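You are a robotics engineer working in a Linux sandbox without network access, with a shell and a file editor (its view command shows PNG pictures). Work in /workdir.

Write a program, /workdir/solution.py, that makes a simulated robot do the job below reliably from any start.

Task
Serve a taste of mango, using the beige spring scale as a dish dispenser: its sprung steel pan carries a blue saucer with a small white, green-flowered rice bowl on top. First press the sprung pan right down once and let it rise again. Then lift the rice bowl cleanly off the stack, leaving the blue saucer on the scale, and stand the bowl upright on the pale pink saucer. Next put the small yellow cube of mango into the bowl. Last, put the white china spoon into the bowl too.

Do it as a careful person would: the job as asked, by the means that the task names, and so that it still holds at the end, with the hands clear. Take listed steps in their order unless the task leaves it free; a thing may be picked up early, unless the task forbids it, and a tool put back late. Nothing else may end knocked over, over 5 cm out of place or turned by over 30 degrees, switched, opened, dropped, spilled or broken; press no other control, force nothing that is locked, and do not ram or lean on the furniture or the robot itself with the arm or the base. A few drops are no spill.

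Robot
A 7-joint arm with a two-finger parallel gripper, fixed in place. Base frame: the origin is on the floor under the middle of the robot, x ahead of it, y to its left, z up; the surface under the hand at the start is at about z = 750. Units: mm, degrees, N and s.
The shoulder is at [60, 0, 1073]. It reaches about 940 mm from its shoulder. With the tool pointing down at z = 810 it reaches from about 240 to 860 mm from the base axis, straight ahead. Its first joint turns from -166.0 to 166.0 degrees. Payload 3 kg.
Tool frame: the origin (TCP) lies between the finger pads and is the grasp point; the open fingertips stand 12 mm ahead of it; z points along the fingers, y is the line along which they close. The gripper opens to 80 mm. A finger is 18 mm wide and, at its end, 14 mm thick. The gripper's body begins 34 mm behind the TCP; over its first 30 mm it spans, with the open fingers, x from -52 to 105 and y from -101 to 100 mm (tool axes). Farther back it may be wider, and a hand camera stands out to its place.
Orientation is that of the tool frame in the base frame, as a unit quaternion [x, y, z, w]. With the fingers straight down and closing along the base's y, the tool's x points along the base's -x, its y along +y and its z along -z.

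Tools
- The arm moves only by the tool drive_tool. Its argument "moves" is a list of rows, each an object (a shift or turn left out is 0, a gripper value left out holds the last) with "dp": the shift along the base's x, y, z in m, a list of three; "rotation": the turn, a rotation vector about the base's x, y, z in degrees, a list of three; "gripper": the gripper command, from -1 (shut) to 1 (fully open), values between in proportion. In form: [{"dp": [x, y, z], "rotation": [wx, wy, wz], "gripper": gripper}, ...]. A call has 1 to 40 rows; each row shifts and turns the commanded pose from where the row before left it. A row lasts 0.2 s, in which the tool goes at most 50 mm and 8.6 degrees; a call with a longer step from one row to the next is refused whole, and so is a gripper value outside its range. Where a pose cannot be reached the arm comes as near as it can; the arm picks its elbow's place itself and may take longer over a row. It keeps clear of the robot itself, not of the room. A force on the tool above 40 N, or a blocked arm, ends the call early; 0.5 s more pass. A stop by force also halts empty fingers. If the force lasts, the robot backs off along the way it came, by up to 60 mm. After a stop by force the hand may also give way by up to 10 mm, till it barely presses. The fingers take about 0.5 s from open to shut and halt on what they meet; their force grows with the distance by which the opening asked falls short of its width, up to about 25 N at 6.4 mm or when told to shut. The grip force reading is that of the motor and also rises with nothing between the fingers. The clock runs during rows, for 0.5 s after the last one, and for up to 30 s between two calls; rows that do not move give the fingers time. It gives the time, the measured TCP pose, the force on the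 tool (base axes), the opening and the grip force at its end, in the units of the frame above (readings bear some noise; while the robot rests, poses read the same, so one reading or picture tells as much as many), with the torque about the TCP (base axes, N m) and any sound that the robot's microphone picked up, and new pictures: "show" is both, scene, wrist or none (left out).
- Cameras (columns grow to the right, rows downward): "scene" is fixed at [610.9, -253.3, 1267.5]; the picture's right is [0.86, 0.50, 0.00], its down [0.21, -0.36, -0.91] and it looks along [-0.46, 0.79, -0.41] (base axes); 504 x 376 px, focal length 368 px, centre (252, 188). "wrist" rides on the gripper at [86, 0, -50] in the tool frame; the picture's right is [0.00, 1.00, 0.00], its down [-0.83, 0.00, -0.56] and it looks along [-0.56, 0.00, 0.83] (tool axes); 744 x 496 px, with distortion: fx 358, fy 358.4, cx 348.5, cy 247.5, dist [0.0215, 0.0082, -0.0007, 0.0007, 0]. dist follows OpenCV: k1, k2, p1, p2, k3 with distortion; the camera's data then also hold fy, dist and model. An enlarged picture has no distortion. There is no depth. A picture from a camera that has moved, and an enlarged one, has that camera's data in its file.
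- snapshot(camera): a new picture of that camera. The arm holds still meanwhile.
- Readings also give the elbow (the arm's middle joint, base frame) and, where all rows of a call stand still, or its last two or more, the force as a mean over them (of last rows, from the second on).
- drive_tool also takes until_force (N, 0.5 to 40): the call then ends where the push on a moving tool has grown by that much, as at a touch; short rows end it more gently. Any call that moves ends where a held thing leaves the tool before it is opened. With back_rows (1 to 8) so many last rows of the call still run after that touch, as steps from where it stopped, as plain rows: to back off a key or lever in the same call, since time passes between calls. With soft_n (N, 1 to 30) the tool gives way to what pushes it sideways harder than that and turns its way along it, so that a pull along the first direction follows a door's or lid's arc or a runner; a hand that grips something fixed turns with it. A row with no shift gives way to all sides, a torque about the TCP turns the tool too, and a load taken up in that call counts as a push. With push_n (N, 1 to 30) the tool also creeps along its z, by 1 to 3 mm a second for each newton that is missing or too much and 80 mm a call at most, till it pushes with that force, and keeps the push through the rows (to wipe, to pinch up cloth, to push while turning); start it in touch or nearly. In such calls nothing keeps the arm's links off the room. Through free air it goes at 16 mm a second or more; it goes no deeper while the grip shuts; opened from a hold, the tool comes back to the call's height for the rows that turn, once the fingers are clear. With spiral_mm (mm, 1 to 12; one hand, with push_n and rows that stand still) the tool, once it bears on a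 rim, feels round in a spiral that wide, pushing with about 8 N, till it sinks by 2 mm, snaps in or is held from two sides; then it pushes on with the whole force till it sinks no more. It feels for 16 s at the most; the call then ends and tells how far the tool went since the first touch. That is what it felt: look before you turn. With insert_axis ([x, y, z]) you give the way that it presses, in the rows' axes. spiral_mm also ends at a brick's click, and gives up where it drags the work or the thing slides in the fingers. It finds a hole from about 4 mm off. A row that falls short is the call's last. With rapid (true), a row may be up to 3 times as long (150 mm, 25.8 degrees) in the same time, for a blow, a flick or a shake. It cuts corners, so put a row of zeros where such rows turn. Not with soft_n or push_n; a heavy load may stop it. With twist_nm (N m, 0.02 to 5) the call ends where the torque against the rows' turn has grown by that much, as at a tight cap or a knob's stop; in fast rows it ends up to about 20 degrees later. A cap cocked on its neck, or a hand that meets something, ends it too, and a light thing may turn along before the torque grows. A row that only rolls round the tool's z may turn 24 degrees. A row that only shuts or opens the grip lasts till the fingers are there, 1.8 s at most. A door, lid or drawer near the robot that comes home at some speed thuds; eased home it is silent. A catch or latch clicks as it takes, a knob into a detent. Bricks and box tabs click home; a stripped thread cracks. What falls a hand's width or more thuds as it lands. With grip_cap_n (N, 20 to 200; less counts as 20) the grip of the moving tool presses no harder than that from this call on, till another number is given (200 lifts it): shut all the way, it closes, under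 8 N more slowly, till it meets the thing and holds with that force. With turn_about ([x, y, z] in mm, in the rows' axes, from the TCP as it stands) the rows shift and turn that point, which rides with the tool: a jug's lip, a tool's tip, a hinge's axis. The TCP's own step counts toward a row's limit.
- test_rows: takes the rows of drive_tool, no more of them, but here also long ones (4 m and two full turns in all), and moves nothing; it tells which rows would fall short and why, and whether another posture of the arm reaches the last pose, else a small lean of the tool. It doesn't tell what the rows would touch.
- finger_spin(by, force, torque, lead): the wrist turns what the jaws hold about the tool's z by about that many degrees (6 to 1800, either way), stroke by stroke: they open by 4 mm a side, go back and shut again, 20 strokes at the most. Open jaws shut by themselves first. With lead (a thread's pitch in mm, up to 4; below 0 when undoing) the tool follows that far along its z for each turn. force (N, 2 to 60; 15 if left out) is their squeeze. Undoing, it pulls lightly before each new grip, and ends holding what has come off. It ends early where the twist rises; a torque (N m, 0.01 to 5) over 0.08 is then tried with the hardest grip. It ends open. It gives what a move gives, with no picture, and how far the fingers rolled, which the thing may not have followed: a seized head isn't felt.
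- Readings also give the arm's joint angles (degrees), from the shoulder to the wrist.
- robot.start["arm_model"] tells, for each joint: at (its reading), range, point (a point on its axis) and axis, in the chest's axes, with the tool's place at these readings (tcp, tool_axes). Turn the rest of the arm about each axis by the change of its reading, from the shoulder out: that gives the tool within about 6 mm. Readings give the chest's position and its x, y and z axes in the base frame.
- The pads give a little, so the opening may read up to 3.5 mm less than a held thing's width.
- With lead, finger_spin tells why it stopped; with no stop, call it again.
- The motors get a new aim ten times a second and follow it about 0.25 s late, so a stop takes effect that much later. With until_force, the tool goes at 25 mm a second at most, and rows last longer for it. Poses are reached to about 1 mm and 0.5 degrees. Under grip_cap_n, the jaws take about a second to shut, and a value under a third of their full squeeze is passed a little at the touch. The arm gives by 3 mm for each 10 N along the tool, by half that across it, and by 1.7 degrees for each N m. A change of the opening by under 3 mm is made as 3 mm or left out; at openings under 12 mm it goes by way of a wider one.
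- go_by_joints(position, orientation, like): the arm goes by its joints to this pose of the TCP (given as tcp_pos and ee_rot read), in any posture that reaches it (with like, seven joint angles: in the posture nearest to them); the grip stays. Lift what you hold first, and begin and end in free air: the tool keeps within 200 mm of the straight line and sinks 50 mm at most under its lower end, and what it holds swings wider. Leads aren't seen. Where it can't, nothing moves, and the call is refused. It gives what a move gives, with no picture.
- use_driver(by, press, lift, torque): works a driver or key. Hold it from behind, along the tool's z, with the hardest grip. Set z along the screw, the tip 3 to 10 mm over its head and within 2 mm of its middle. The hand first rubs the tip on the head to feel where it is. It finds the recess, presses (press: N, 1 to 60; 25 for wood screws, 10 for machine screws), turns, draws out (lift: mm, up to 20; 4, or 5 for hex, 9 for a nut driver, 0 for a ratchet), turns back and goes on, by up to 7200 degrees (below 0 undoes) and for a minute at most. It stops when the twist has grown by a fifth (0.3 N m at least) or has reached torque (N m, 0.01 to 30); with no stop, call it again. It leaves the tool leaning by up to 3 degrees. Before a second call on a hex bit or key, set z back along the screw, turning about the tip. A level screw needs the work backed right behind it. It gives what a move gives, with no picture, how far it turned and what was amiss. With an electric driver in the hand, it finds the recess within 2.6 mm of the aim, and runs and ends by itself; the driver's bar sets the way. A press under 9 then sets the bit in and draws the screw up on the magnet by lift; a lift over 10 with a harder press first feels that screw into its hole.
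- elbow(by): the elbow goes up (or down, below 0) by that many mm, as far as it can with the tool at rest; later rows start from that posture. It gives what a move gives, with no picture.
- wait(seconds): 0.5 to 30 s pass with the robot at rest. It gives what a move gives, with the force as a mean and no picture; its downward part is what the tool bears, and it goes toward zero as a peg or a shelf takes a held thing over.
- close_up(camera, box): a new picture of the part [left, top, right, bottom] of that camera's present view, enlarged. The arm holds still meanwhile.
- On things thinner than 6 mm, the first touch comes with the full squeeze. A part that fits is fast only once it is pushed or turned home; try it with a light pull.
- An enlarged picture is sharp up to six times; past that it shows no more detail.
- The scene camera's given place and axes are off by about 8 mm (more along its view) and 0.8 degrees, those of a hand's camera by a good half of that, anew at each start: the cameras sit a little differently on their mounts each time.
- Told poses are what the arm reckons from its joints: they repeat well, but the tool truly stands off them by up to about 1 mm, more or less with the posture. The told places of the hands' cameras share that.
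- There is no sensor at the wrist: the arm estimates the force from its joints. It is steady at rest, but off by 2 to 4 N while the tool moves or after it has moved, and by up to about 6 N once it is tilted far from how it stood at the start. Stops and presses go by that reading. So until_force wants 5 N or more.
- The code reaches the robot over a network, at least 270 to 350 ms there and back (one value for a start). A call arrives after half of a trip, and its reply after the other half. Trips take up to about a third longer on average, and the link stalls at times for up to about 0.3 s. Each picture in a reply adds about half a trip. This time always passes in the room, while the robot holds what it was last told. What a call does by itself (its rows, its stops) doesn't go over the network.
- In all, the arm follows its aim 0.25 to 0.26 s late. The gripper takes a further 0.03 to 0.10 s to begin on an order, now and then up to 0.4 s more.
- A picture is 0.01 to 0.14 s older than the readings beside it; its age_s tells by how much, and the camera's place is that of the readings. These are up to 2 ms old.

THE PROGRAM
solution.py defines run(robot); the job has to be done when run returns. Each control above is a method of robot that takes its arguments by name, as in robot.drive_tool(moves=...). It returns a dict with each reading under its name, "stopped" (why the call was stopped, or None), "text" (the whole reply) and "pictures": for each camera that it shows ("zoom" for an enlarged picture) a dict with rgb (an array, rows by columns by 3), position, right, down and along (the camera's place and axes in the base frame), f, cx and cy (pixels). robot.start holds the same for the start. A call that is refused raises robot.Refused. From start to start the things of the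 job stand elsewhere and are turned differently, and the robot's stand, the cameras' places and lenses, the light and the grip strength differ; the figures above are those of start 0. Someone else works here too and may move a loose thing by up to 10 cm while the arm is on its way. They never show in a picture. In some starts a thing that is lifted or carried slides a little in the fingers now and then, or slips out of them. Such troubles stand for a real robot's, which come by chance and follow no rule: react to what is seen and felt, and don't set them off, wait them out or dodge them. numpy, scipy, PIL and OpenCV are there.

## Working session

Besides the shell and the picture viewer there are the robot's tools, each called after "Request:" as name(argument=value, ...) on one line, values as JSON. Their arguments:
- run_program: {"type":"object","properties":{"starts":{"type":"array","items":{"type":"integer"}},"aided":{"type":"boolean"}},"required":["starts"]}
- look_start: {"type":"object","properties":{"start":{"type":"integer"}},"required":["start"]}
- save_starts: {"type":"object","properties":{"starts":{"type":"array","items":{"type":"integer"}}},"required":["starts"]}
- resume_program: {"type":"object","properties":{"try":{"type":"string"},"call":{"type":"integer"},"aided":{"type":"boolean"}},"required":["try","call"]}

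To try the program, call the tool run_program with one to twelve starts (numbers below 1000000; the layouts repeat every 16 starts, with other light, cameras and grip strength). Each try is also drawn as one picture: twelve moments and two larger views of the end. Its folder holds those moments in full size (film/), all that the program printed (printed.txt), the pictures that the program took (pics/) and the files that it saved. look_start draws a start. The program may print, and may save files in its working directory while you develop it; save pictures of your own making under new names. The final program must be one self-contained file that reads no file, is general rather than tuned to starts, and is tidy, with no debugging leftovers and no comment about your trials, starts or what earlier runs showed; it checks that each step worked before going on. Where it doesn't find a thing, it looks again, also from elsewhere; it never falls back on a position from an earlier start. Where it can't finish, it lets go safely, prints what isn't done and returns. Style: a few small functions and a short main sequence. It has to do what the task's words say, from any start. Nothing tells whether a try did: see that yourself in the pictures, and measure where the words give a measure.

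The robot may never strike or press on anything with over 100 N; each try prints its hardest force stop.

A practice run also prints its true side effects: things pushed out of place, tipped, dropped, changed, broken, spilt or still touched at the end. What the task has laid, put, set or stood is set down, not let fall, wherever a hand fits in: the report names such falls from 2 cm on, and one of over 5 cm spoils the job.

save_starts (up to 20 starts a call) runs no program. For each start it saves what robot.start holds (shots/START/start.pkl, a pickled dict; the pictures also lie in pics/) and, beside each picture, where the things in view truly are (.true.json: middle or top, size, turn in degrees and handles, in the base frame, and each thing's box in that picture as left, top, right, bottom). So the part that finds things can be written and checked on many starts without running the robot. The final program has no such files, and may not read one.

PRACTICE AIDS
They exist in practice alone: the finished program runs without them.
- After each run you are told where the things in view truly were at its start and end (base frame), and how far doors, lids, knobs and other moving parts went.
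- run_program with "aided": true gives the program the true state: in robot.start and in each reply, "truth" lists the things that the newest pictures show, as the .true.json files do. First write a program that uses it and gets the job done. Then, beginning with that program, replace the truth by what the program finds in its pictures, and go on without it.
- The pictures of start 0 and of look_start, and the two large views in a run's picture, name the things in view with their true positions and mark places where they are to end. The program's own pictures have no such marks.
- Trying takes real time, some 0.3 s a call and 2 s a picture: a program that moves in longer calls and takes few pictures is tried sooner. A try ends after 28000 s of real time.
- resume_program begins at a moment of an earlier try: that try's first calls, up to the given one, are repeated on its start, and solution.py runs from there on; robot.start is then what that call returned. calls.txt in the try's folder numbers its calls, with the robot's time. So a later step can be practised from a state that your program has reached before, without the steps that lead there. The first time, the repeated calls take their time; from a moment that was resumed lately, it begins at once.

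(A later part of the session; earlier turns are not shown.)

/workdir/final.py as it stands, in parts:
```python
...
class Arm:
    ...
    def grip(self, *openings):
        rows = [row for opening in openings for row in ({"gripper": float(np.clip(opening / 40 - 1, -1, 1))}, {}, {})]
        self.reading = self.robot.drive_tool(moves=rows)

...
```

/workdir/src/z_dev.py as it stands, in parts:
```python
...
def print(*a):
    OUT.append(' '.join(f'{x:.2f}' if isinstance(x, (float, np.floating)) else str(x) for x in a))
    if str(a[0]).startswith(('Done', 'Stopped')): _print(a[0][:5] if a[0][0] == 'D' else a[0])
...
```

Request:
run_program(starts=[1000,2001,3002,4003,5004,6005,7006,8007,9008,10009,11010,12011])

```text
start 1000: the program ran to its end; ended at 223 s after 99 calls; force stops 0; side effects: none; picture: runs/026_start1000/film.png
truly, at the start (base frame, mm): spring scale pan middle [354.0, 636.0, 951.0], slid to 2.2 (shut 0.0, open 22.0); green-flowered rice bowl middle [354.0, 636.0, 979.0], turned -135.0 degrees; melamine saucer middle [472.0, 314.0, 761.0], turned -53.0 degrees; mango piece middle [307.0, 451.0, 762.0], turned -30.0 degrees; china spoon middle [38.0, 734.0, 757.0], turned -115.0 degrees; melamine saucer middle [354.0, 636.0, 958.0], turned -135.0 degrees
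truly, at the end (base frame, mm): spring scale pan middle [354.0, 636.0, 952.0], slid to 0.6 (shut 0.0, open 22.0); green-flowered rice bowl middle [474.0, 316.0, 782.0], turned -130.0 degrees; melamine saucer middle [473.0, 314.0, 761.0], turned -53.0 degrees; mango piece middle [474.0, 317.0, 770.0], turned -25.0 degrees; china spoon middle [486.0, 330.0, 802.0], turned -122.0 degrees; melamine saucer middle [354.0, 637.0, 960.0], turned -135.0 degrees; spring scale middle [354.0, 636.0, 833.0], turned -135.0 degrees
truly, parts that move: spring scale pan slides from 0 (shut) to 22 (open) mm: 2.2 at the start, 0.6 to 22 on the way, 0.6 at the end; spring scale needle turns from 0 (shut) to 360 (open) degrees: 35.2 at the start, 35.2 to 35.2 on the way, 35.2 at the end; salad spinner crank turns from 0 (shut) to 360 (open) degrees: 0 at the start, 0 to 0 on the way, 0 at the end
Done: the bowl stands on the pink saucer with the mango and the spoon in it.

start 2001: the program ran to its end; ended at 215 s after 96 calls; force stops 0; side effects: none; picture: runs/026_start2001/film.png
truly, at the start (base frame, mm): spring scale pan middle [424.0, 636.0, 951.0], slid to 2.2 (shut 0.0, open 22.0); green-flowered rice bowl middle [424.0, 636.0, 979.0], turned -135.0 degrees; melamine saucer middle [505.0, 317.0, 761.0], turned 32.0 degrees; mango piece middle [308.0, 485.0, 762.0], turned 139.0 degrees; china spoon middle [189.0, 739.0, 757.0], turned -28.0 degrees; melamine saucer middle [424.0, 636.0, 958.0], turned -135.0 degrees
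truly, at the end (base frame, mm): spring scale pan middle [424.0, 636.0, 952.0], slid to 0.6 (shut 0.0, open 22.0); green-flowered rice bowl middle [503.0, 315.0, 782.0], turned -131.0 degrees; melamine saucer middle [505.0, 317.0, 761.0], turned 32.0 degrees; mango piece middle [504.0, 315.0, 770.0], turned 138.0 degrees; china spoon middle [487.0, 321.0, 803.0], turned -25.0 degrees; melamine saucer middle [424.0, 636.0, 960.0], turned -135.0 degrees
truly, parts that move: spring scale pan slides from 0 (shut) to 22 (open) mm: 2.2 at the start, 0.6 to 22 on the way, 0.6 at the end; spring scale needle turns from 0 (shut) to 360 (open) degrees: 35.2 at the start, 35.2 to 35.2 on the way, 35.2 at the end; salad spinner crank turns from 0 (shut) to 360 (open) degrees: 0 at the start, 0 to 0 on the way, 0 at the end
Done: the bowl stands on the pink saucer with the mango and the spoon in it.

start 3002: the program ran to its end; ended at 264 s after 114 calls; force stops 0; side effects: none; picture: runs/026_start3002/film.png
truly, at the start (base frame, mm): spring scale pan middle [389.0, 601.0, 951.0], slid to 2.2 (shut 0.0, open 22.0); green-flowered rice bowl middle [389.0, 601.0, 979.0], turned -135.0 degrees; melamine saucer middle [489.0, 190.0, 761.0], turned -167.0 degrees; mango piece middle [369.0, 366.0, 762.0], turned -28.0 degrees; china spoon middle [105.0, 542.0, 757.0], turned -36.0 degrees; melamine saucer middle [389.0, 601.0, 958.0], turned -135.0 degrees
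truly, at the end (base frame, mm): spring scale pan middle [389.0, 601.0, 952.0], slid to 0.6 (shut 0.0, open 22.0); green-flowered rice bowl middle [489.0, 191.0, 782.0], turned -132.0 degrees; melamine saucer middle [489.0, 190.0, 761.0], turned -167.0 degrees; mango piece middle [490.0, 192.0, 770.0], turned -24.0 degrees; china spoon middle [478.0, 204.0, 802.0], turned -31.0 degrees; melamine saucer middle [389.0, 601.0, 960.0], turned -135.0 degrees; spring scale needle middle [341.0, 644.0, 857.0], turned to 10.0 degrees (shut 0.0, open 360.0); spring scale middle [389.0, 601.0, 833.0], turned -135.0 degrees
truly, parts that move: spring scale pan slides from 0 (shut) to 22 (open) mm: 2.2 at the start, 0.6 to 22 on the way, 0.6 at the end; spring scale needle turns from 0 (shut) to 360 (open) degrees: 35.2 at the start, 10 to 356.4 on the way, 10 at the end; salad spinner crank turns from 0 (shut) to 360 (open) degrees: 0 at the start, 0 to 0 on the way, 0 at the end
Done: the bowl stands on the pink saucer with the mango and the spoon in it.

start 4003: the program ran to its end; ended at 234 s after 102 calls; force stops 0; side effects: none; picture: runs/026_start4003/film.png
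truly, at the start (base frame, mm): spring scale pan middle [424.0, 636.0, 951.0], slid to 2.2 (shut 0.0, open 22.0); green-flowered rice bowl middle [424.0, 636.0, 979.0], turned -135.0 degrees; melamine saucer middle [436.0, 330.0, 761.0], turned -112.0 degrees; mango piece middle [244.0, 675.0, 762.0], turned 85.0 degrees; china spoon middle [193.0, 528.0, 757.0], turned -174.0 degrees; melamine saucer middle [424.0, 636.0, 958.0], turned -135.0 degrees
truly, at the end (base frame, mm): spring scale pan middle [424.0, 637.0, 952.0], slid to 0.6 (shut 0.0, open 22.0); green-flowered rice bowl middle [434.0, 328.0, 782.0], turned -126.0 degrees; melamine saucer middle [435.0, 330.0, 761.0], turned -112.0 degrees; china spoon middle [452.0, 325.0, 802.0], turned -179.0 degrees; melamine saucer middle [424.0, 636.0, 960.0], turned -135.0 degrees
truly, parts that move: spring scale pan slides from 0 (shut) to 22 (open) mm: 2.2 at the start, 0.6 to 22 on the way, 0.6 at the end; spring scale needle turns from 0 (shut) to 360 (open) degrees: 35.2 at the start, 10 to 356.4 on the way, 10 at the end; salad spinner crank turns from 0 (shut) to 360 (open) degrees: 0 at the start, 0 to 0 on the way, 0 at the end
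Done: the bowl stands on the pink saucer with the mango and the spoon in it.

start 5004: the program ran to its end; ended at 313 s after 144 calls; force stops 0; side effects: none; picture: runs/026_start5004/film.png
truly, at the start (base frame, mm): spring scale pan middle [389.0, 601.0, 951.0], slid to 2.2 (shut 0.0, open 22.0); green-flowered rice bowl middle [389.0, 601.0, 979.0], turned -135.0 degrees; melamine saucer middle [478.0, 216.0, 761.0], turned -106.0 degrees; mango piece middle [301.0, 658.0, 762.0], turned 146.0 degrees; china spoon middle [179.0, 771.0, 757.0], turned -65.0 degrees; melamine saucer middle [389.0, 601.0, 958.0], turned -135.0 degrees
truly, at the end (base frame, mm): spring scale pan middle [389.0, 601.0, 952.0], slid to 0.6 (shut 0.0, open 22.0); green-flowered rice bowl middle [479.0, 216.0, 782.0], turned -137.0 degrees; melamine saucer middle [478.0, 216.0, 761.0], turned -106.0 degrees; mango piece middle [475.0, 217.0, 770.0], turned 166.0 degrees; china spoon middle [470.0, 233.0, 803.0], turned -51.0 degrees; melamine saucer middle [389.0, 601.0, 960.0], turned -135.0 degrees; spring scale needle middle [341.0, 644.0, 857.0], turned to 10.1 degrees (shut 0.0, open 360.0); spring scale middle [389.0, 601.0, 833.0], turned -135.0 degrees
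truly, parts that move: spring scale pan slides from 0 (shut) to 22 (open) mm: 2.2 at the start, 0.6 to 22 on the way, 0.6 at the end; spring scale needle turns from 0 (shut) to 360 (open) degrees: 35.2 at the start, 10 to 356.4 on the way, 10.1 at the end; salad spinner crank turns from 0 (shut) to 360 (open) degrees: 0 at the start, 0 to 0 on the way, 0 at the end
Done: the bowl stands on the pink saucer with the mango and the spoon in it.

start 6005: the program ran to its end; ended at 288 s after 115 calls; force stops 0; side effects: none; picture: runs/026_start6005/film.png
truly, at the start (base frame, mm): spring scale pan middle [460.0, 601.0, 951.0], slid to 2.2 (shut 0.0, open 22.0); green-flowered rice bowl middle [460.0, 601.0, 979.0], turned -135.0 degrees; melamine saucer middle [513.0, 325.0, 761.0], turned 140.0 degrees; mango piece middle [296.0, 705.0, 762.0], turned 37.0 degrees; china spoon middle [276.0, 617.0, 757.0], turned -26.0 degrees; melamine saucer middle [460.0, 601.0, 958.0], turned -135.0 degrees
truly, at the end (base frame, mm): spring scale pan middle [460.0, 601.0, 952.0], slid to 0.6 (shut 0.0, open 22.0); green-flowered rice bowl middle [513.0, 327.0, 782.0], turned -132.0 degrees; melamine saucer middle [513.0, 325.0, 761.0], turned 140.0 degrees; mango piece middle [511.0, 325.0, 770.0], turned 24.0 degrees; china spoon middle [496.0, 334.0, 803.0], turned -24.0 degrees; melamine saucer middle [460.0, 601.0, 960.0], turned -135.0 degrees
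truly, parts that move: spring scale pan slides from 0 (shut) to 22 (open) mm: 2.2 at the start, 0.6 to 22 on the way, 0.6 at the end; spring scale needle turns from 0 (shut) to 360 (open) degrees: 35.2 at the start, 35.2 to 35.2 on the way, 35.2 at the end; salad spinner crank turns from 0 (shut) to 360 (open) degrees: 0 at the start, 0 to 0 on the way, 0 at the end
Done: the bowl stands on the pink saucer with the mango and the spoon in it.

start 7006: the program ran to its end; ended at 333 s after 143 calls; force stops 0; side effects: none; picture: runs/026_start7006/film.png
truly, at the start (base frame, mm): spring scale pan middle [424.0, 636.0, 951.0], slid to 2.2 (shut 0.0, open 22.0); green-flowered rice bowl middle [424.0, 636.0, 979.0], turned -135.0 degrees; melamine saucer middle [518.0, 230.0, 761.0], turned 99.0 degrees; mango piece middle [515.0, 434.0, 762.0], turned 37.0 degrees; china spoon middle [182.0, 634.0, 757.0], turned -3.0 degrees; melamine saucer middle [424.0, 636.0, 958.0], turned -135.0 degrees
truly, at the end (base frame, mm): spring scale pan middle [424.0, 637.0, 952.0], slid to 0.6 (shut 0.0, open 22.0); green-flowered rice bowl middle [518.0, 230.0, 782.0], turned -137.0 degrees; melamine saucer middle [518.0, 230.0, 761.0], turned 99.0 degrees; mango piece middle [517.0, 231.0, 770.0], turned 38.0 degrees; china spoon middle [151.0, 550.0, 757.0], turned -14.0 degrees; melamine saucer middle [424.0, 637.0, 960.0], turned -135.0 degrees
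truly, parts that move: spring scale pan slides from 0 (shut) to 22 (open) mm: 2.2 at the start, 0.6 to 22 on the way, 0.6 at the end; spring scale needle turns from 0 (shut) to 360 (open) degrees: 35.2 at the start, 10 to 356.4 on the way, 10 at the end; salad spinner crank turns from 0 (shut) to 360 (open) degrees: 0 at the start, 0 to 0 on the way, 0 at the end
Stopped, as the hand found no clear way to the spoon. Not done: put the spoon into the bowl.

start 8007: the program ran to its end; ended at 328 s after 143 calls; force stops 0; side effects: mango piece1 broken; picture: runs/026_start8007/film.png
truly, at the start (base frame, mm): spring scale pan middle [389.0, 672.0, 951.0], slid to 2.2 (shut 0.0, open 22.0); green-flowered rice bowl middle [389.0, 672.0, 979.0], turned -135.0 degrees; melamine saucer middle [487.0, 298.0, 761.0], turned 89.0 degrees; mango piece middle [142.0, 713.0, 762.0], turned 6.0 degrees; china spoon middle [53.0, 675.0, 757.0], turned -76.0 degrees; melamine saucer middle [389.0, 672.0, 958.0], turned -135.0 degrees
truly, at the end (base frame, mm): spring scale pan middle [389.0, 672.0, 952.0], slid to 0.6 (shut 0.0, open 22.0); green-flowered rice bowl middle [490.0, 302.0, 782.0], turned -128.0 degrees; melamine saucer middle [488.0, 298.0, 761.0], turned 88.0 degrees; mango piece middle [491.0, 304.0, 770.0], turned 2.0 degrees; china spoon middle [478.0, 317.0, 802.0], turned -75.0 degrees; melamine saucer middle [389.0, 672.0, 960.0], turned -135.0 degrees
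truly, parts that move: spring scale pan slides from 0 (shut) to 22 (open) mm: 2.2 at the start, 0.6 to 22 on the way, 0.6 at the end; spring scale needle turns from 0 (shut) to 360 (open) degrees: 35.2 at the start, 35.2 to 35.2 on the way, 35.2 at the end; salad spinner crank turns from 0 (shut) to 360 (open) degrees: 0 at the start, 0 to 0 on the way, 0 at the end
Done: the bowl stands on the pink saucer with the mango and the spoon in it.

start 9008: the program ran to its end; ended at 17 s after 10 calls; force stops 0; side effects: none; picture: runs/026_start9008/film.png
truly, at the start (base frame, mm): spring scale pan middle [353.0, 636.0, 951.0], slid to 2.2 (shut 0.0, open 22.0); green-flowered rice bowl middle [353.0, 636.0, 979.0], turned -135.0 degrees; melamine saucer middle [379.0, 283.0, 761.0], turned 93.0 degrees; mango piece middle [199.0, 541.0, 762.0], turned -156.0 degrees; china spoon middle [10.0, 733.0, 757.0], turned -138.0 degrees; melamine saucer middle [353.0, 636.0, 958.0], turned -135.0 degrees
truly, at the end (base frame, mm): spring scale pan middle [353.0, 636.0, 951.0], slid to 2.2 (shut 0.0, open 22.0); green-flowered rice bowl middle [353.0, 636.0, 979.0], turned -135.0 degrees; melamine saucer middle [379.0, 283.0, 761.0], turned 93.0 degrees; mango piece middle [199.0, 541.0, 762.0], turned -156.0 degrees; china spoon middle [10.0, 733.0, 757.0], turned -138.0 degrees; melamine saucer middle [353.0, 636.0, 958.0], turned -135.0 degrees
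truly, parts that move: spring scale pan slides from 0 (shut) to 22 (open) mm: 2.2 at the start, 2.2 to 2.2 on the way, 2.2 at the end
Stopped, as the scale was not found. Not done: look over the table; press the pan down and let it rise; stand the bowl on the pink saucer, leaving the blue one; put the mango into the bowl; put the spoon into the bowl.

start 10009: the program ran to its end; ended at 309 s after 137 calls; force stops 0; side effects: none; picture: runs/026_start10009/film.png
truly, at the start (base frame, mm): spring scale pan middle [424.0, 636.0, 951.0], slid to 2.2 (shut 0.0, open 22.0); green-flowered rice bowl middle [424.0, 636.0, 979.0], turned -135.0 degrees; melamine saucer middle [458.0, 233.0, 761.0], turned 48.0 degrees; mango piece middle [241.0, 459.0, 762.0], turned 62.0 degrees; china spoon middle [234.0, 723.0, 757.0], turned 120.0 degrees; melamine saucer middle [424.0, 636.0, 958.0], turned -135.0 degrees
truly, at the end (base frame, mm): spring scale pan middle [424.0, 636.0, 952.0], slid to 0.6 (shut 0.0, open 22.0); green-flowered rice bowl middle [456.0, 234.0, 782.0], turned -126.0 degrees; melamine saucer middle [458.0, 233.0, 761.0], turned 47.0 degrees; mango piece middle [455.0, 233.0, 770.0], turned 60.0 degrees; china spoon middle [462.0, 219.0, 802.0], turned 122.0 degrees; melamine saucer middle [424.0, 636.0, 960.0], turned -135.0 degrees
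truly, parts that move: spring scale pan slides from 0 (shut) to 22 (open) mm: 2.2 at the start, 0.6 to 22 on the way, 0.6 at the end; spring scale needle turns from 0 (shut) to 360 (open) degrees: 35.2 at the start, 35.2 to 35.2 on the way, 35.2 at the end; salad spinner crank turns from 0 (shut) to 360 (open) degrees: 0 at the start, 0 to 0 on the way, 0 at the end
Done: the bowl stands on the pink saucer with the mango and the spoon in it.

start 11010: the program ran to its end; ended at 321 s after 146 calls; force stops 0; side effects: none; picture: runs/026_start11010/film.png
truly, at the start (base frame, mm): spring scale pan middle [318.0, 601.0, 951.0], slid to 2.2 (shut 0.0, open 22.0); green-flowered rice bowl middle [318.0, 601.0, 979.0], turned -135.0 degrees; melamine saucer middle [252.0, 309.0, 761.0], turned 69.0 degrees; mango piece middle [173.0, 651.0, 762.0], turned 54.0 degrees; china spoon middle [28.0, 529.0, 757.0], turned -9.0 degrees; melamine saucer middle [318.0, 601.0, 958.0], turned -135.0 degrees
truly, at the end (base frame, mm): spring scale pan middle [318.0, 601.0, 952.0], slid to 0.6 (shut 0.0, open 22.0); green-flowered rice bowl middle [252.0, 309.0, 782.0], turned -135.0 degrees; melamine saucer middle [252.0, 309.0, 761.0], turned 69.0 degrees; mango piece middle [251.0, 311.0, 770.0], turned 23.0 degrees; china spoon middle [235.0, 313.0, 803.0], turned -12.0 degrees; melamine saucer middle [318.0, 601.0, 960.0], turned -135.0 degrees; spring scale middle [318.0, 601.0, 833.0], turned -135.0 degrees
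truly, parts that move: spring scale pan slides from 0 (shut) to 22 (open) mm: 2.2 at the start, 0.6 to 22 on the way, 0.6 at the end; spring scale needle turns from 0 (shut) to 360 (open) degrees: 35.2 at the start, 10 to 35.2 on the way, 10 at the end; salad spinner crank turns from 0 (shut) to 360 (open) degrees: 0 at the start, 0 to 0 on the way, 0 at the end
Done: the bowl stands on the pink saucer with the mango and the spoon in it.

start 12011: the program ran to its end; ended at 273 s after 119 calls; force stops 0; side effects: none; picture: runs/026_start12011/film.png
truly, at the start (base frame, mm): spring scale pan middle [424.0, 566.0, 951.0], slid to 2.2 (shut 0.0, open 22.0); green-flowered rice bowl middle [424.0, 566.0, 979.0], turned -135.0 degrees; melamine saucer middle [554.0, 238.0, 761.0], turned -44.0 degrees; mango piece middle [121.0, 554.0, 762.0], turned 13.0 degrees; china spoon middle [215.0, 461.0, 757.0], turned 161.0 degrees; melamine saucer middle [424.0, 566.0, 958.0], turned -135.0 degrees
truly, at the end (base frame, mm): spring scale pan middle [424.0, 566.0, 952.0], slid to 0.6 (shut 0.0, open 22.0); green-flowered rice bowl middle [557.0, 239.0, 782.0], turned -132.0 degrees; melamine saucer middle [555.0, 238.0, 761.0], turned -44.0 degrees; china spoon middle [576.0, 231.0, 804.0], turned 155.0 degrees; melamine saucer middle [424.0, 566.0, 960.0], turned -135.0 degrees; spring scale middle [424.0, 566.0, 833.0], turned -135.0 degrees
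truly, parts that move: spring scale pan slides from 0 (shut) to 22 (open) mm: 2.2 at the start, 0.6 to 22 on the way, 0.6 at the end; spring scale needle turns from 0 (shut) to 360 (open) degrees: 35.2 at the start, 35.2 to 35.2 on the way, 35.2 at the end; salad spinner crank turns from 0 (shut) to 360 (open) degrees: 0 at the start, 0 to 0 on the way, 0 at the end
Done: the bowl stands on the pink saucer with the mango and the spoon in it.
```

```bash
cd /workdir && ls runs/026_start9008 runs/026_start9008/pics; cat runs/026_start9008/calls.txt | tr '\n' ';'; echo; cut -d' ' -f1,2,4 runs/026_start8007/calls.txt | sed -n 48,125p | sed 's/drive_tool/d/' | tr '\n' ';'; python3 - <<'E'
import cv2,glob,numpy as np
f=sorted(glob.glob('/workdir/runs/026_start9008/pics/*.png')); print(f)
ims=[cv2.resize(cv2.imread(x),(496,331)) for x in f][:9]
while len(ims)%3: ims.append(ims[0]*0)
cv2.imwrite('/workdir/v/a.png',np.vstack([np.hstack(ims[i:i+3]) for i in range(0,len(ims),3)]))
E
```

```text
runs/026_start9008:
calls.txt
film
film.png
pics
printed.txt
solution.py

runs/026_start9008/pics:
000_scene.json
000_scene.png
000_wrist.json
000_wrist.png
002_wrist.json
002_wrist.png
005_wrist.json
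005_wrist.png
007_wrist.json
007_wrist.png
009_wrist.json
009_wrist.png
012_wrist.json
012_wrist.png
1 4.0 s drive_tool;2 4.3 s snapshot;3 8.7 s drive_tool;4 9.1 s snapshot;5 10.9 s drive_tool;6 11.3 s snapshot;7 13.4 s drive_tool;8 13.9 s snapshot;9 16.0 s drive_tool;10 16.4 s snapshot;
48 117.1 d;49 119.3 d;50 121.0 d;51 123.5 d;52 123.8 test_rows;53 125.3 d;54 125.7 snapshot;55 129.6 d;56 129.9 snapshot;57 132.1 d;58 132.6 test_rows;59 140.0 d;60 140.4 snapshot;61 142.4 test_rows;62 143.4 d;63 147.3 d;64 149.3 d;65 151.8 d;66 154.2 d;67 156.3 d;68 158.7 d;69 160.9 d;70 162.9 d;71 165.0 d;72 167.4 d;73 169.9 d;74 171.9 d;75 174.1 d;76 176.5 d;77 179.1 d;78 181.3 d;79 183.8 d;80 185.8 d;81 188.4 d;82 190.9 d;83 193.1 d;84 195.4 d;85 197.8 d;86 200.3 d;87 202.5 d;88 204.5 d;89 211.4 d;90 213.9 d;91 216.3 d;92 218.7 d;93 221.1 d;94 223.6 d;95 225.8 d;96 228.2 d;97 230.7 d;98 232.7 d;99 235.1 d;100 237.6 d;101 240.0 d;102 242.3 d;103 244.8 d;104 247.2 d;105 249.3 d;106 251.7 d;107 254.2 d;108 255.3 d;109 255.8 test_rows;110 264.7 d;111 266.1 d;112 266.5 snapshot;113 268.2 test_rows;114 269.2 d;115 272.3 d;116 274.7 d;117 276.3 d;118 278.8 d;119 279.1 test_rows;120 280.4 d;121 280.7 snapshot;122 283.2 d;123 283.6 test_rows;124 289.0 d;125 289.3 snapshot;['/workdir/runs/026_start9008/pics/000_scene.png', '/workdir/runs/026_start9008/pics/000_wrist.png', '/workdir/runs/026_start9008/pics/002_wrist.png', '/workdir/runs/026_start9008/pics/005_wrist.png', '/workdir/runs/026_start9008/pics/007_wrist.png', '/workdir/runs/026_start9008/pics/009_wrist.png', '/workdir/runs/026_start9008/pics/012_wrist.png']
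```

View /workdir/v/a.png

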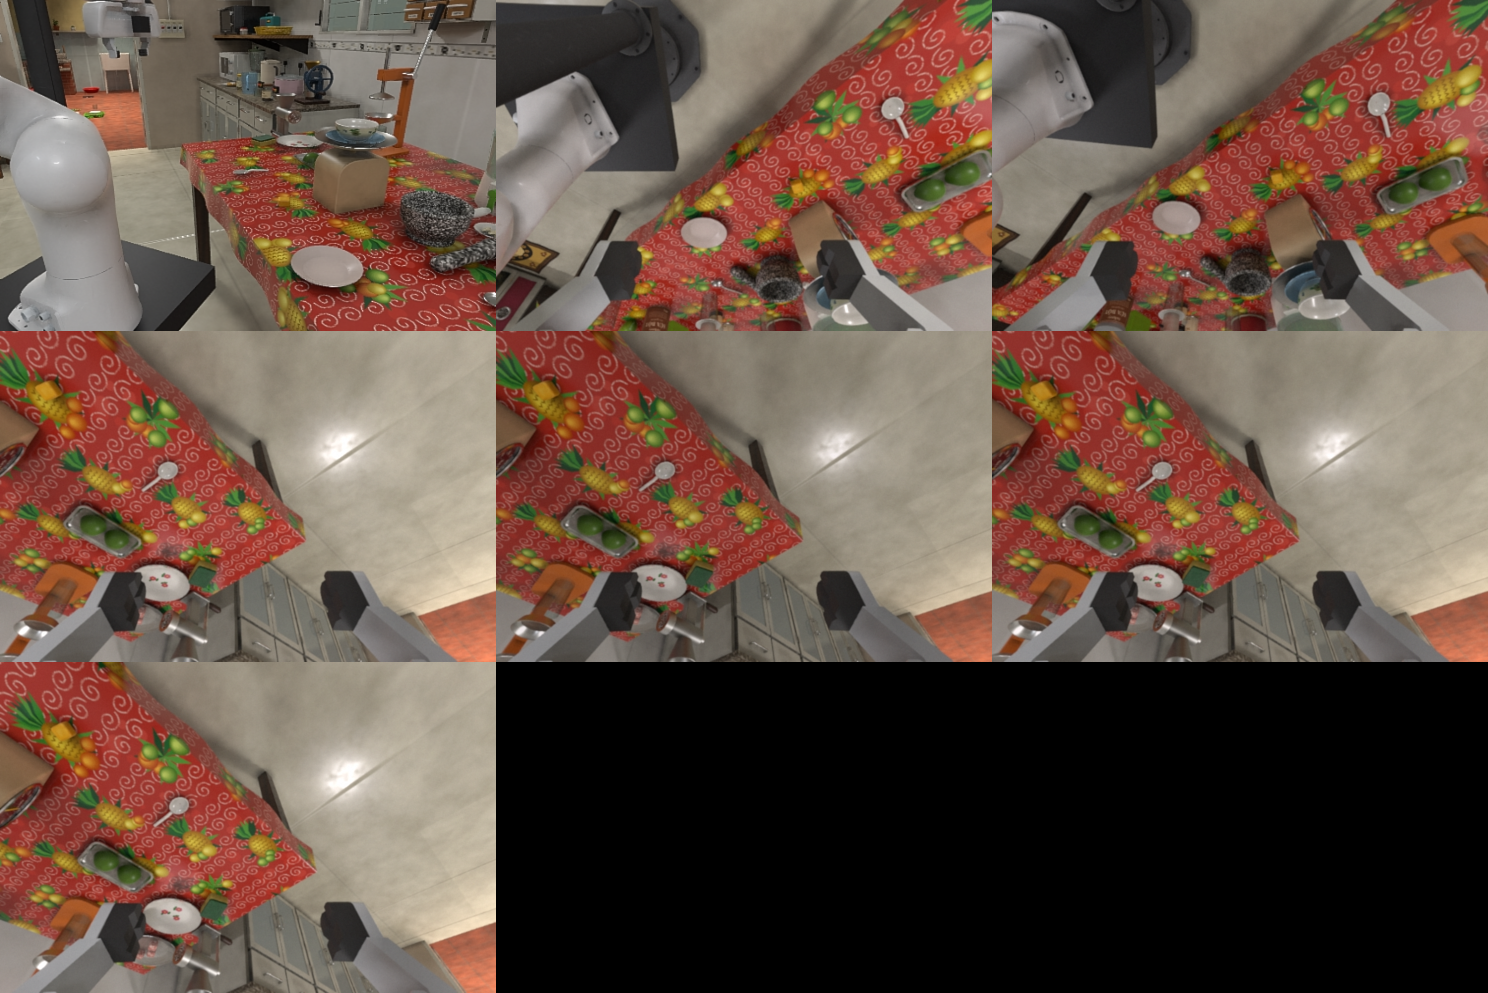

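```bash
cd /workdir; cat src/a_head.py src/e_job.py
```

```text
"""Serve a taste of mango: press the scale's pan, stand the rice bowl on the pink
saucer, then put the mango and the china spoon into it.

Lengths are in mm and angles in degrees. A pose is [x, y, z, yaw, pitch, roll]. A
thing's pose is that of its foot; the hand's is that of the TCP, with the fingers
down and the wrist camera facing along the yaw when pitch and roll are zero.
"""
from collections import namedtuple
from itertools import combinations, product

import cv2
import numpy as np
from scipy import ndimage
from scipy.optimize import least_squares
from scipy.spatial import cKDTree
from scipy.spatial.transform import Rotation

TABLE = 750.0
SHOULDER = np.array([60.0, 0.0, 1073.0])
UP = np.array([0.0, 0.0, 1.0])
FINGERS_DOWN = Rotation.from_quat([0, 1, 0, 0])
WRIST_MIDDLE, WRIST_SPAN = 55.0, 140.0

SCALE_HALF_WIDTH, SCALE_HEIGHT = 70.0, 170.0
PAN_RADIUS, PAN_HEIGHT, PAN_TRAVEL = 105.0, 212.0, 20.0
BOWL_RADIUS, BOWL_HEIGHT, BOWL_FLOOR = 54.0, 56.0, 4.0
MANGO_STIFFNESS = 3.6  # N per mm
ON_SCALE, ON_SAUCER = TABLE + 201.0, TABLE + 4.0


class Unfinished(Exception):
    """A step of the job could not be done."""


# ---------------------------------------------------------------- geometry

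def unit(angle):
    angle = np.radians(angle)
    return np.stack([np.cos(angle), np.sin(angle), np.zeros_like(angle)], -1)


def bearing(vector):
    return np.degrees(np.arctan2(vector[..., 1], vector[..., 0]))


def apart(a, b):
    """Horizontal distance."""
    return np.hypot(a[..., 0] - b[..., 0], a[..., 1] - b[..., 1])


def wrap(angle):
    return (angle + 180) % 360 - 180


def pose_at(point, yaw=0.0, pitch=0.0, roll=0.0):
    return np.array([*point[:3], yaw, pitch, roll], float)


def turn_of(poses):
    return Rotation.from_euler("ZYX", poses[..., 3:], degrees=True)


def to_base(poses, points):
    """Points given in a pose's own axes, for one pose or many, in the base frame."""
    return points @ np.swapaxes(turn_of(poses).as_matrix(), -1, -2) + poses[..., None, :3]


def matrix(poses):
    result = np.zeros(poses.shape[:-1] + (4, 4))
    result[..., :3, :3], result[..., :3, 3], result[..., 3, 3] = turn_of(poses).as_matrix(), poses[..., :3], 1
    return result


def hand_pose(matrices):
    """Poses from matrices, with each yaw counted within the wrist's span of turn."""
    angles = Rotation.from_matrix(matrices[..., :3, :3]).as_euler("ZYX", degrees=True)
    middle = bearing(matrices[..., :3, 3] - SHOULDER) + WRIST_MIDDLE
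    angles[..., 0] = middle + wrap(angles[..., 0] - middle)
    return np.concatenate([matrices[..., :3, 3], angles], -1)


def oval(half_length, half_width, height, count):
    return unit(np.arange(count) * 360 / count) * [half_length, half_width, 0] + height * UP


def grid(centre, reach, step):
    """A square grid of points, level with its centre."""
    ticks = np.arange(-reach, reach + step / 2, step)
    x, y = np.meshgrid(ticks, ticks, indexing="ij")
    return np.stack([x, y, np.zeros_like(x)], -1) + centre[:3]


# ---------------------------------------------------------------- looking round

# Viewpoints as (bearing from the scale's, distance from the base, yaw from the scale's bearing, pitch).
VIEWPOINTS = ((-32, 560, 12, 15), (-4, 480, -30, 10), (8, 620, 85, 15), (30, 560, -10, 15))
VIEW_HEIGHT = TABLE + 440


def viewpoints(stack):
    return [pose_at(distance * unit(bearing(stack) + side) + VIEW_HEIGHT * UP, bearing(stack) + yaw, pitch)
            for side, distance, yaw, pitch in VIEWPOINTS]


def work_area(stack):
    """The middle of the part of the table between the scale and the robot, and its reach."""
    return stack[:3] - 160 * unit(bearing(stack)), 560


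def find_scale(arm):
    """Look for the pan with the blue saucer, first where the start's pictures suggest it."""
    everywhere = TABLE * UP, 950
    hint = find([View(picture) for picture in arm.robot.start["pictures"].values()], "stack", *everywhere, lenience=0.5)
    sweep = bearing(arm.pose) + np.array([0, -30, 30, -60, 60, -90, 90])
    for angle in ([] if hint is None else [bearing(hint)]) + [*sweep[abs(sweep) < 130]]:
        arm.follow([pose_at(570 * unit(angle) + (VIEW_HEIGHT + 40) * UP, angle)], 40)
        view = arm.look()
        stack = find([view], "stack", *everywhere)
        if stack is not None:
            return stack, view
    raise Unfinished("the scale was not found")


def survey(arm):
    """Calibrate the wrist camera and map the scale, the things of the job and all else."""
    stack, view = find_scale(arm)
    views = [view]
    for pose in viewpoints(stack):
        arm.follow([pose], 40)
        views.append(arm.look())
    arm.raise_elbow()
    middle, reach = work_area(stack)
    arm.mount = calibrate(views, grid(middle, reach, 1.5))
    stack = find(views, "stack", stack, 130)
    if stack is None:
        raise Unfinished("the scale was not found again")
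    found = {name: find(views, name, middle, reach) for name in ("saucer", "mango", "spoon")}
    found.update(stack=stack, bowl=pose_at([*stack[:2], ON_SCALE]))
    arm.places = {name: pose for name, pose in found.items() if pose is not None}
    radii = {"stack": 125, "saucer": 85, "spoon": 36}
    known = [(pose, radii[name]) for name, pose in arm.places.items() if name in radii]
    arm.bulk["stack"] = scale_points(views, stack)
    arm.clutter = clutter_points(views, grid(middle, reach, 2), known)


def looks_around(arm, name):
    """Places seen for a thing: from close by first if the hand is loaded, then from all viewpoints, twice."""
    start, stack = arm.pose, arm.places["stack"]
    if len(arm.load) and name in arm.places:
        for pose in (start + pose_at(ahead * unit(start[3]) + 110 * UP) for ahead in (-100, 0, 100)):
            if arm.fits(pose) and arm.travel(pose):
                yield find_near(arm.look(), name, arm.places[name])
    for offset in ([0, 0, 0, 0, 0, 0], [-30, -30, 50, 20, -8, 0]):
        views = []
        for pose in viewpoints(stack):
            arm.travel(pose + offset)
            views.append(arm.look())
        arm.raise_elbow()
        yield find(views, name, *work_area(stack), arm.doubted)


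def locate(arm, name):
    for place in looks_around(arm, name):
        if place is not None:
            arm.places[name] = place
            return
    raise Unfinished(f"the {name} was not found")


def doubt(arm, name):
    """Look for the thing anew, trusting its last place less."""
    arm.doubted.append(arm.places[name])
    locate(arm, name)


def line_up(arm, name, plan):
    """Hover by a thing until a fresh picture confirms the plan for it: (hover, goal), or None on losing the load."""
    view, hidden_at = None, None
    if name not in arm.places:
        locate(arm, name)
    for near in range(6, 66, 6):
        way = plan(arm.places[name], view)
        if way is None:
            view = None
            doubt(arm, name)
            continue
        offset = way[0] - arm.pose
        if view and np.linalg.norm(offset[:3]) < near and abs(offset[3:]).sum() < near:
            return way
        arrived = not arm.has_lost_load() and arm.travel(way[0])
        if arm.has_lost_load():
            return None
        view = arm.look() if arrived else None
        seen = view and find_near(view, name, arm.places[name])
        if seen is not None:
            arm.places[name] = seen
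        elif view and (hidden_at is None or apart(hidden_at, arm.places[name]) > 5):
            view, hidden_at = None, arm.places[name]
            doubt(arm, name)
    raise Unfinished(f"the hand found no clear way to the {name}")


# ---------------------------------------------------------------- pressing the pan

def over_rim(stack, view):
    """The flat ends of the shut fingers 9 mm over the pan's near edge, clear of its inner slope: (hover, goal)."""
    heading = bearing(stack)
    goal = pose_at(stack[:3] - PAN_RADIUS * unit(heading) + (PAN_HEIGHT + 25) * UP, heading, -20)
    return goal + pose_at(HOVER * UP), goal


def push_to_stop(arm):
    """Push down from just over the pan until it gives no more; True if that took its whole travel."""
    rest, slack = arm.pose[2] - 9, arm.reading["ft_force"][2]
    arm.shift(-30, 3)
    depth, force, giving = 0, 0, True
    while giving and depth < PAN_TRAVEL + 8 and force < 32 and arm.shift(-3, 1):
        before, depth, force = depth, rest - arm.pose[2], arm.reading["ft_force"][2] - slack
        giving = depth < PAN_TRAVEL - 3 or depth - before > 0.8
    arm.shift(45, 4)
    return force > 8 and abs(depth - PAN_TRAVEL) < 5


def press_pan(arm):
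    """Press the pan right down, and see that it stands at its old height again."""
    arm.grip(0)
    for _ in range(3):
        hover, goal = line_up(arm, "stack", over_rim)
        pressed = arm.follow([goal], 10, until_force=8) and push_to_stop(arm)
        arm.follow([hover])
        if pressed:
            line_up(arm, "stack", over_rim)
            arm.places["bowl"] = pose_at([*arm.places["stack"][:2], ON_SCALE])
            return
    raise Unfinished("the pan did not go right down")


# ---------------------------------------------------------------- how each thing is taken, put and checked

def bowl_grasps():
    """One finger in and one out of the rim, leaning with the wall: (hand in the thing's axes, cost)."""
    return [(pose_at(46.7 * unit(yaw - 90 * side) + 41 * UP, yaw, 0, 15 * side), 0)
            for yaw, side in product(range(0, 360, 12), (1, -1))]


def mango_grasps():
    """Across the narrower way if there is room, leaning or a little askew if there is not."""
    return [(pose_at(shift * unit(face + skew) + 22 * UP, face + skew, pitch),
             abs(skew) / 3 + abs(pitch) / 6 + abs(shift) / 2 + face % 180 / 25)
            for face, skew, pitch, shift in product((0, 90, 180, 270), (0, -12, 12, -24, 24),
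                                                    (0, -10, -18, -25, 10, 20, 30, 45), (0, -6, 6))]


def spoon_grasps():
    """On the handle near the head, the fingertips just off the table, best with half the lean it will have in the bowl."""
    return [(pose_at([-along, 0, 13 + abs(pitch) / 9 + abs(roll) / 3], yaw, pitch, roll),
             abs(pitch + 10 * np.cos(np.radians(yaw))) / 6 + abs(roll) + (along - 43) / 2)
            for along, yaw, pitch, roll in product((43, 53), (0, 180), range(-20, 41, 10), (0, -10, 10))]


def bowl_goals(saucer, hold, width):
    """Upright in the middle of the saucer: (poses of the hand, costs)."""
    feet = np.array([pose_at([*saucer[:2], ON_SAUCER], yaw) for yaw in range(0, 360, 12)])
    return hand_pose(matrix(feet) @ hold), 0


def mango_goals(bowl, hold, width):
    """As deep in the bowl as leaves the fingers room to open, and with them straight down."""
    ahead = np.linalg.solve(hold, [0, 0, 12, 1])[0]
    hands = [pose_at(bowl[:3] - ahead * unit(yaw) + (width + 6) * UP, yaw) for yaw in range(0, 360, 12)]
    return hand_pose(matrix(np.array(hands))), 0


def spoon_goals(bowl, hold, width):
    """The head down over the mango and the handle over the rim."""
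    options = product(range(0, 360, 12), ((20, 30), (10, 41)))
    heads = np.array([pose_at(bowl[:3] + 11 * unit(yaw) + height * UP, yaw, pitch) for yaw, (pitch, height) in options])
    return hand_pose(matrix(heads) @ hold), (20 - heads[:, 4]) / 2


def bowl_served(view, bowl, released):
    """The near half of the saucer's edge, which the bowl does not hide, shows evenly round it."""
    under = pose_at([*bowl[:2], TABLE], bearing(view.position - bowl[:3]))
    saucer, score = refine(view, HALF_SAUCER._replace(share=0.6), under, [4, 4, 0, 0, 0, 0])
    return score > 0.3 and apart(saucer, under) < 10


def mango_served(view, bowl, released):
    """Yellow shows over the bowl's floor."""
    inside = bowl[:3] + (BOWL_FLOOR + 20) * UP + np.array([oval(r, r, 0, 12) for r in (5, 12, 19)])
    return view.read(view.colours["yellow"], inside).mean() > 0.25


def spoon_served(view, bowl, released):
    """The spoon shows with its head in the bowl."""
    spoon, score = refine(view, SPOON._replace(colour="pale"), released, [5, 5, 3, 6, 3, 5])
    return score > 0.25 and apart(spoon, bowl) < 35


# opening: of the fingers on their way in; leaning: they come in along their own axis; soft: it takes a light grip;
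# rise: its height over its goal while the target is looked at; sink: how far past the goal it feels for support;
# early: how far short of the goal it may find it; slack: how far the fingers open to let go.
Item = namedtuple("Item", "name target grasps goals served opening leaning soft rise sink early slack")
SERVE_BOWL = Item("bowl", "saucer", bowl_grasps, bowl_goals, bowl_served, 34, False, False, 46, 8, 5, 22)
SERVE_MANGO = Item("mango", "bowl", mango_grasps, mango_goals, mango_served, 48, True, True, 64, 0, 5, 5)
SERVE_SPOON = Item("spoon", "bowl", spoon_grasps, spoon_goals, spoon_served, 22, True, False, 44, 3, 11, 12)


# ---------------------------------------------------------------- picking and placing

def squeeze_lightly(arm):
    """Narrow the grip until the mango just presses back. The jaws may bite from a millimetre
    under its width on, so the steps are fine, and each of them needs a run-up."""
    for opening in np.arange(32.6, 22, -0.2):
        arm.grip(opening + 5, opening)
        force = arm.reading["gripper_force"]
        width = arm.reading["finger_gap"] + force / MANGO_STIFFNESS
        if 2.2 < force < 8 or 0.9 < force < 8 and width - opening > 0.55:
            return


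def pick(arm, item):
    """Grasp and lift the item; gives the hand's frame in the item's, or None."""
    grasps, costs = map(np.array, zip(*item.grasps()))

    def plan(place, view):
        goals = hand_pose(matrix(place) @ matrix(grasps))
        back = turn_of(goals).apply(UP) if item.leaning else UP[None]
        return arm.choose(goals, goals + np.pad(HOVER * back, ((0, 0), (0, 3))), costs, item.opening, item.name)

    arm.grip(item.opening)
    hover, goal = line_up(arm, item.name, plan)
    arm.follow([hover])
    if arm.follow([goal], 5, until_force=7) or np.linalg.norm(arm.pose[:3] - goal[:3]) < 4:
        if item.soft:
            squeeze_lightly(arm)
        else:
            arm.grip(0)
    hold = np.linalg.inv(matrix(arm.places[item.name])) @ matrix(arm.pose)
    if arm.holds():
        arm.follow([hover], 8)
    else:
        arm.doubted.append(arm.places.pop(item.name))
    if not arm.holds():
        arm.grip(item.opening)
        arm.follow([hover], 10)
        return None
    bulk = to_base(hand_pose(np.linalg.inv(hold)), BULK[item.name][::5])
    arm.load, arm.taken_at = np.pad(bulk, ((0, 0), (0, 1))), (hover, goal)
    del arm.places[item.name]
    return hold


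def let_go(arm, slack):
    """Open the fingers and lift them; where they jam, they open a little higher up."""
    width = arm.reading["finger_gap"]
    for _ in range(3):
        arm.grip(width + slack)
        if arm.reading["finger_gap"] > width + slack - 1:
            break
        arm.grip(width)
        arm.shift(4)
    arm.load = NO_LOAD
    arm.shift(HOVER)


def put(arm, item, hold):
    """Carry the item to its target and set it down by touch; gives its pose where it left the fingers."""
    seen_hold = hold

    def plan(target, view):
        nonlocal seen_hold
        if view and not item.soft:
            seen_hold = slid_hold(view, arm.pose, item.name, hold)
        width = arm.reading["finger_gap"]
        goals, costs = item.goals(target, seen_hold, width)
        return arm.choose(goals, goals + pose_at(item.rise * UP), costs, width, item.target if item.soft else None)

    for allowance in (0, 10, 20):
        lined_up = line_up(arm, item.target, plan)
        if lined_up:
            hover, goal = lined_up
            if arm.follow([hover]) and arm.follow([goal + pose_at(14 * UP)], 5, until_force=6):
                arm.follow([goal - pose_at(item.sink * UP)], 2, until_force=5)
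        if not lined_up or arm.has_lost_load() or arm.pose[2] - goal[2] < item.early + allowance:
            released = hand_pose(matrix(arm.pose) @ np.linalg.inv(seen_hold))
            let_go(arm, item.slack)
            return released
        arm.follow([hover], 10)
    raise Unfinished(f"the {item.name} could not be set down")


def is_served(arm, item, released):
    """Look down on the bowl, from two sides if need be, and tell whether the item has ended up right."""
    spot, yaws = arm.places[item.target], np.arange(0, 360, 12)
    for _ in range(2):
        poses = hand_pose(matrix(np.array([pose_at([*spot[:2], TABLE + 150] + 22 * unit(yaw), yaw, 5) for yaw in yaws])))
        way = arm.choose(poses, poses, 0, arm.reading["finger_gap"])
        if way:
            arm.travel(way[0])
        view = arm.look()
        bowl = find_near(view, "bowl", spot)
        if bowl is not None:
            arm.places["bowl"] = bowl
            if item.served(view, bowl, released):
                return True
        yaws = yaws[abs(wrap(yaws - arm.pose[3])) > 50]
    return False


def serve(arm, item):
    """Take the item to its target; one that goes astray is looked for and taken again."""
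    for _ in range(15):
        hold = pick(arm, item)
        if hold is not None and is_served(arm, item, put(arm, item, hold)):
            return
    raise Unfinished(f"the {item.name} kept going astray")


def serve_bowl(arm):
    """Serve the bowl, and see that the blue saucer has stayed on the scale."""
    serve(arm, SERVE_BOWL)
    arm.travel(viewpoints(arm.places["stack"])[1])
    if find([arm.look()], "stack", arm.places["stack"], 30) is None:
        locate(arm, "stack")


def withdraw(arm):
    """Put back whatever is still held, and take the hand clear."""
    if len(arm.load) and arm.holds():
        hover, goal = arm.taken_at
        arm.travel(hover)
        arm.follow([goal], 2, until_force=6)
        let_go(arm, 15)
    if "stack" in arm.places:
        arm.travel(viewpoints(arm.places["stack"])[1])


def run(robot):
    arm = Arm(robot)
    steps = [
        ("look over the table", survey),
        ("press the pan down and let it rise", press_pan),
        ("stand the bowl on the pink saucer, leaving the blue one", serve_bowl),
        ("put the mango into the bowl", lambda arm: serve(arm, SERVE_MANGO)),
        ("put the spoon into the bowl", lambda arm: serve(arm, SERVE_SPOON)),
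    ]
    try:
        while steps:
            steps[0][1](arm)
            steps.pop(0)
        print("Done: the bowl stands on the pink saucer with the mango and the spoon in it.")
    except (Unfinished, robot.Refused) as trouble:
        print(f"Stopped, as {trouble}. Not done: {'; '.join(name for name, _ in steps)}.")
    withdraw(arm)
```

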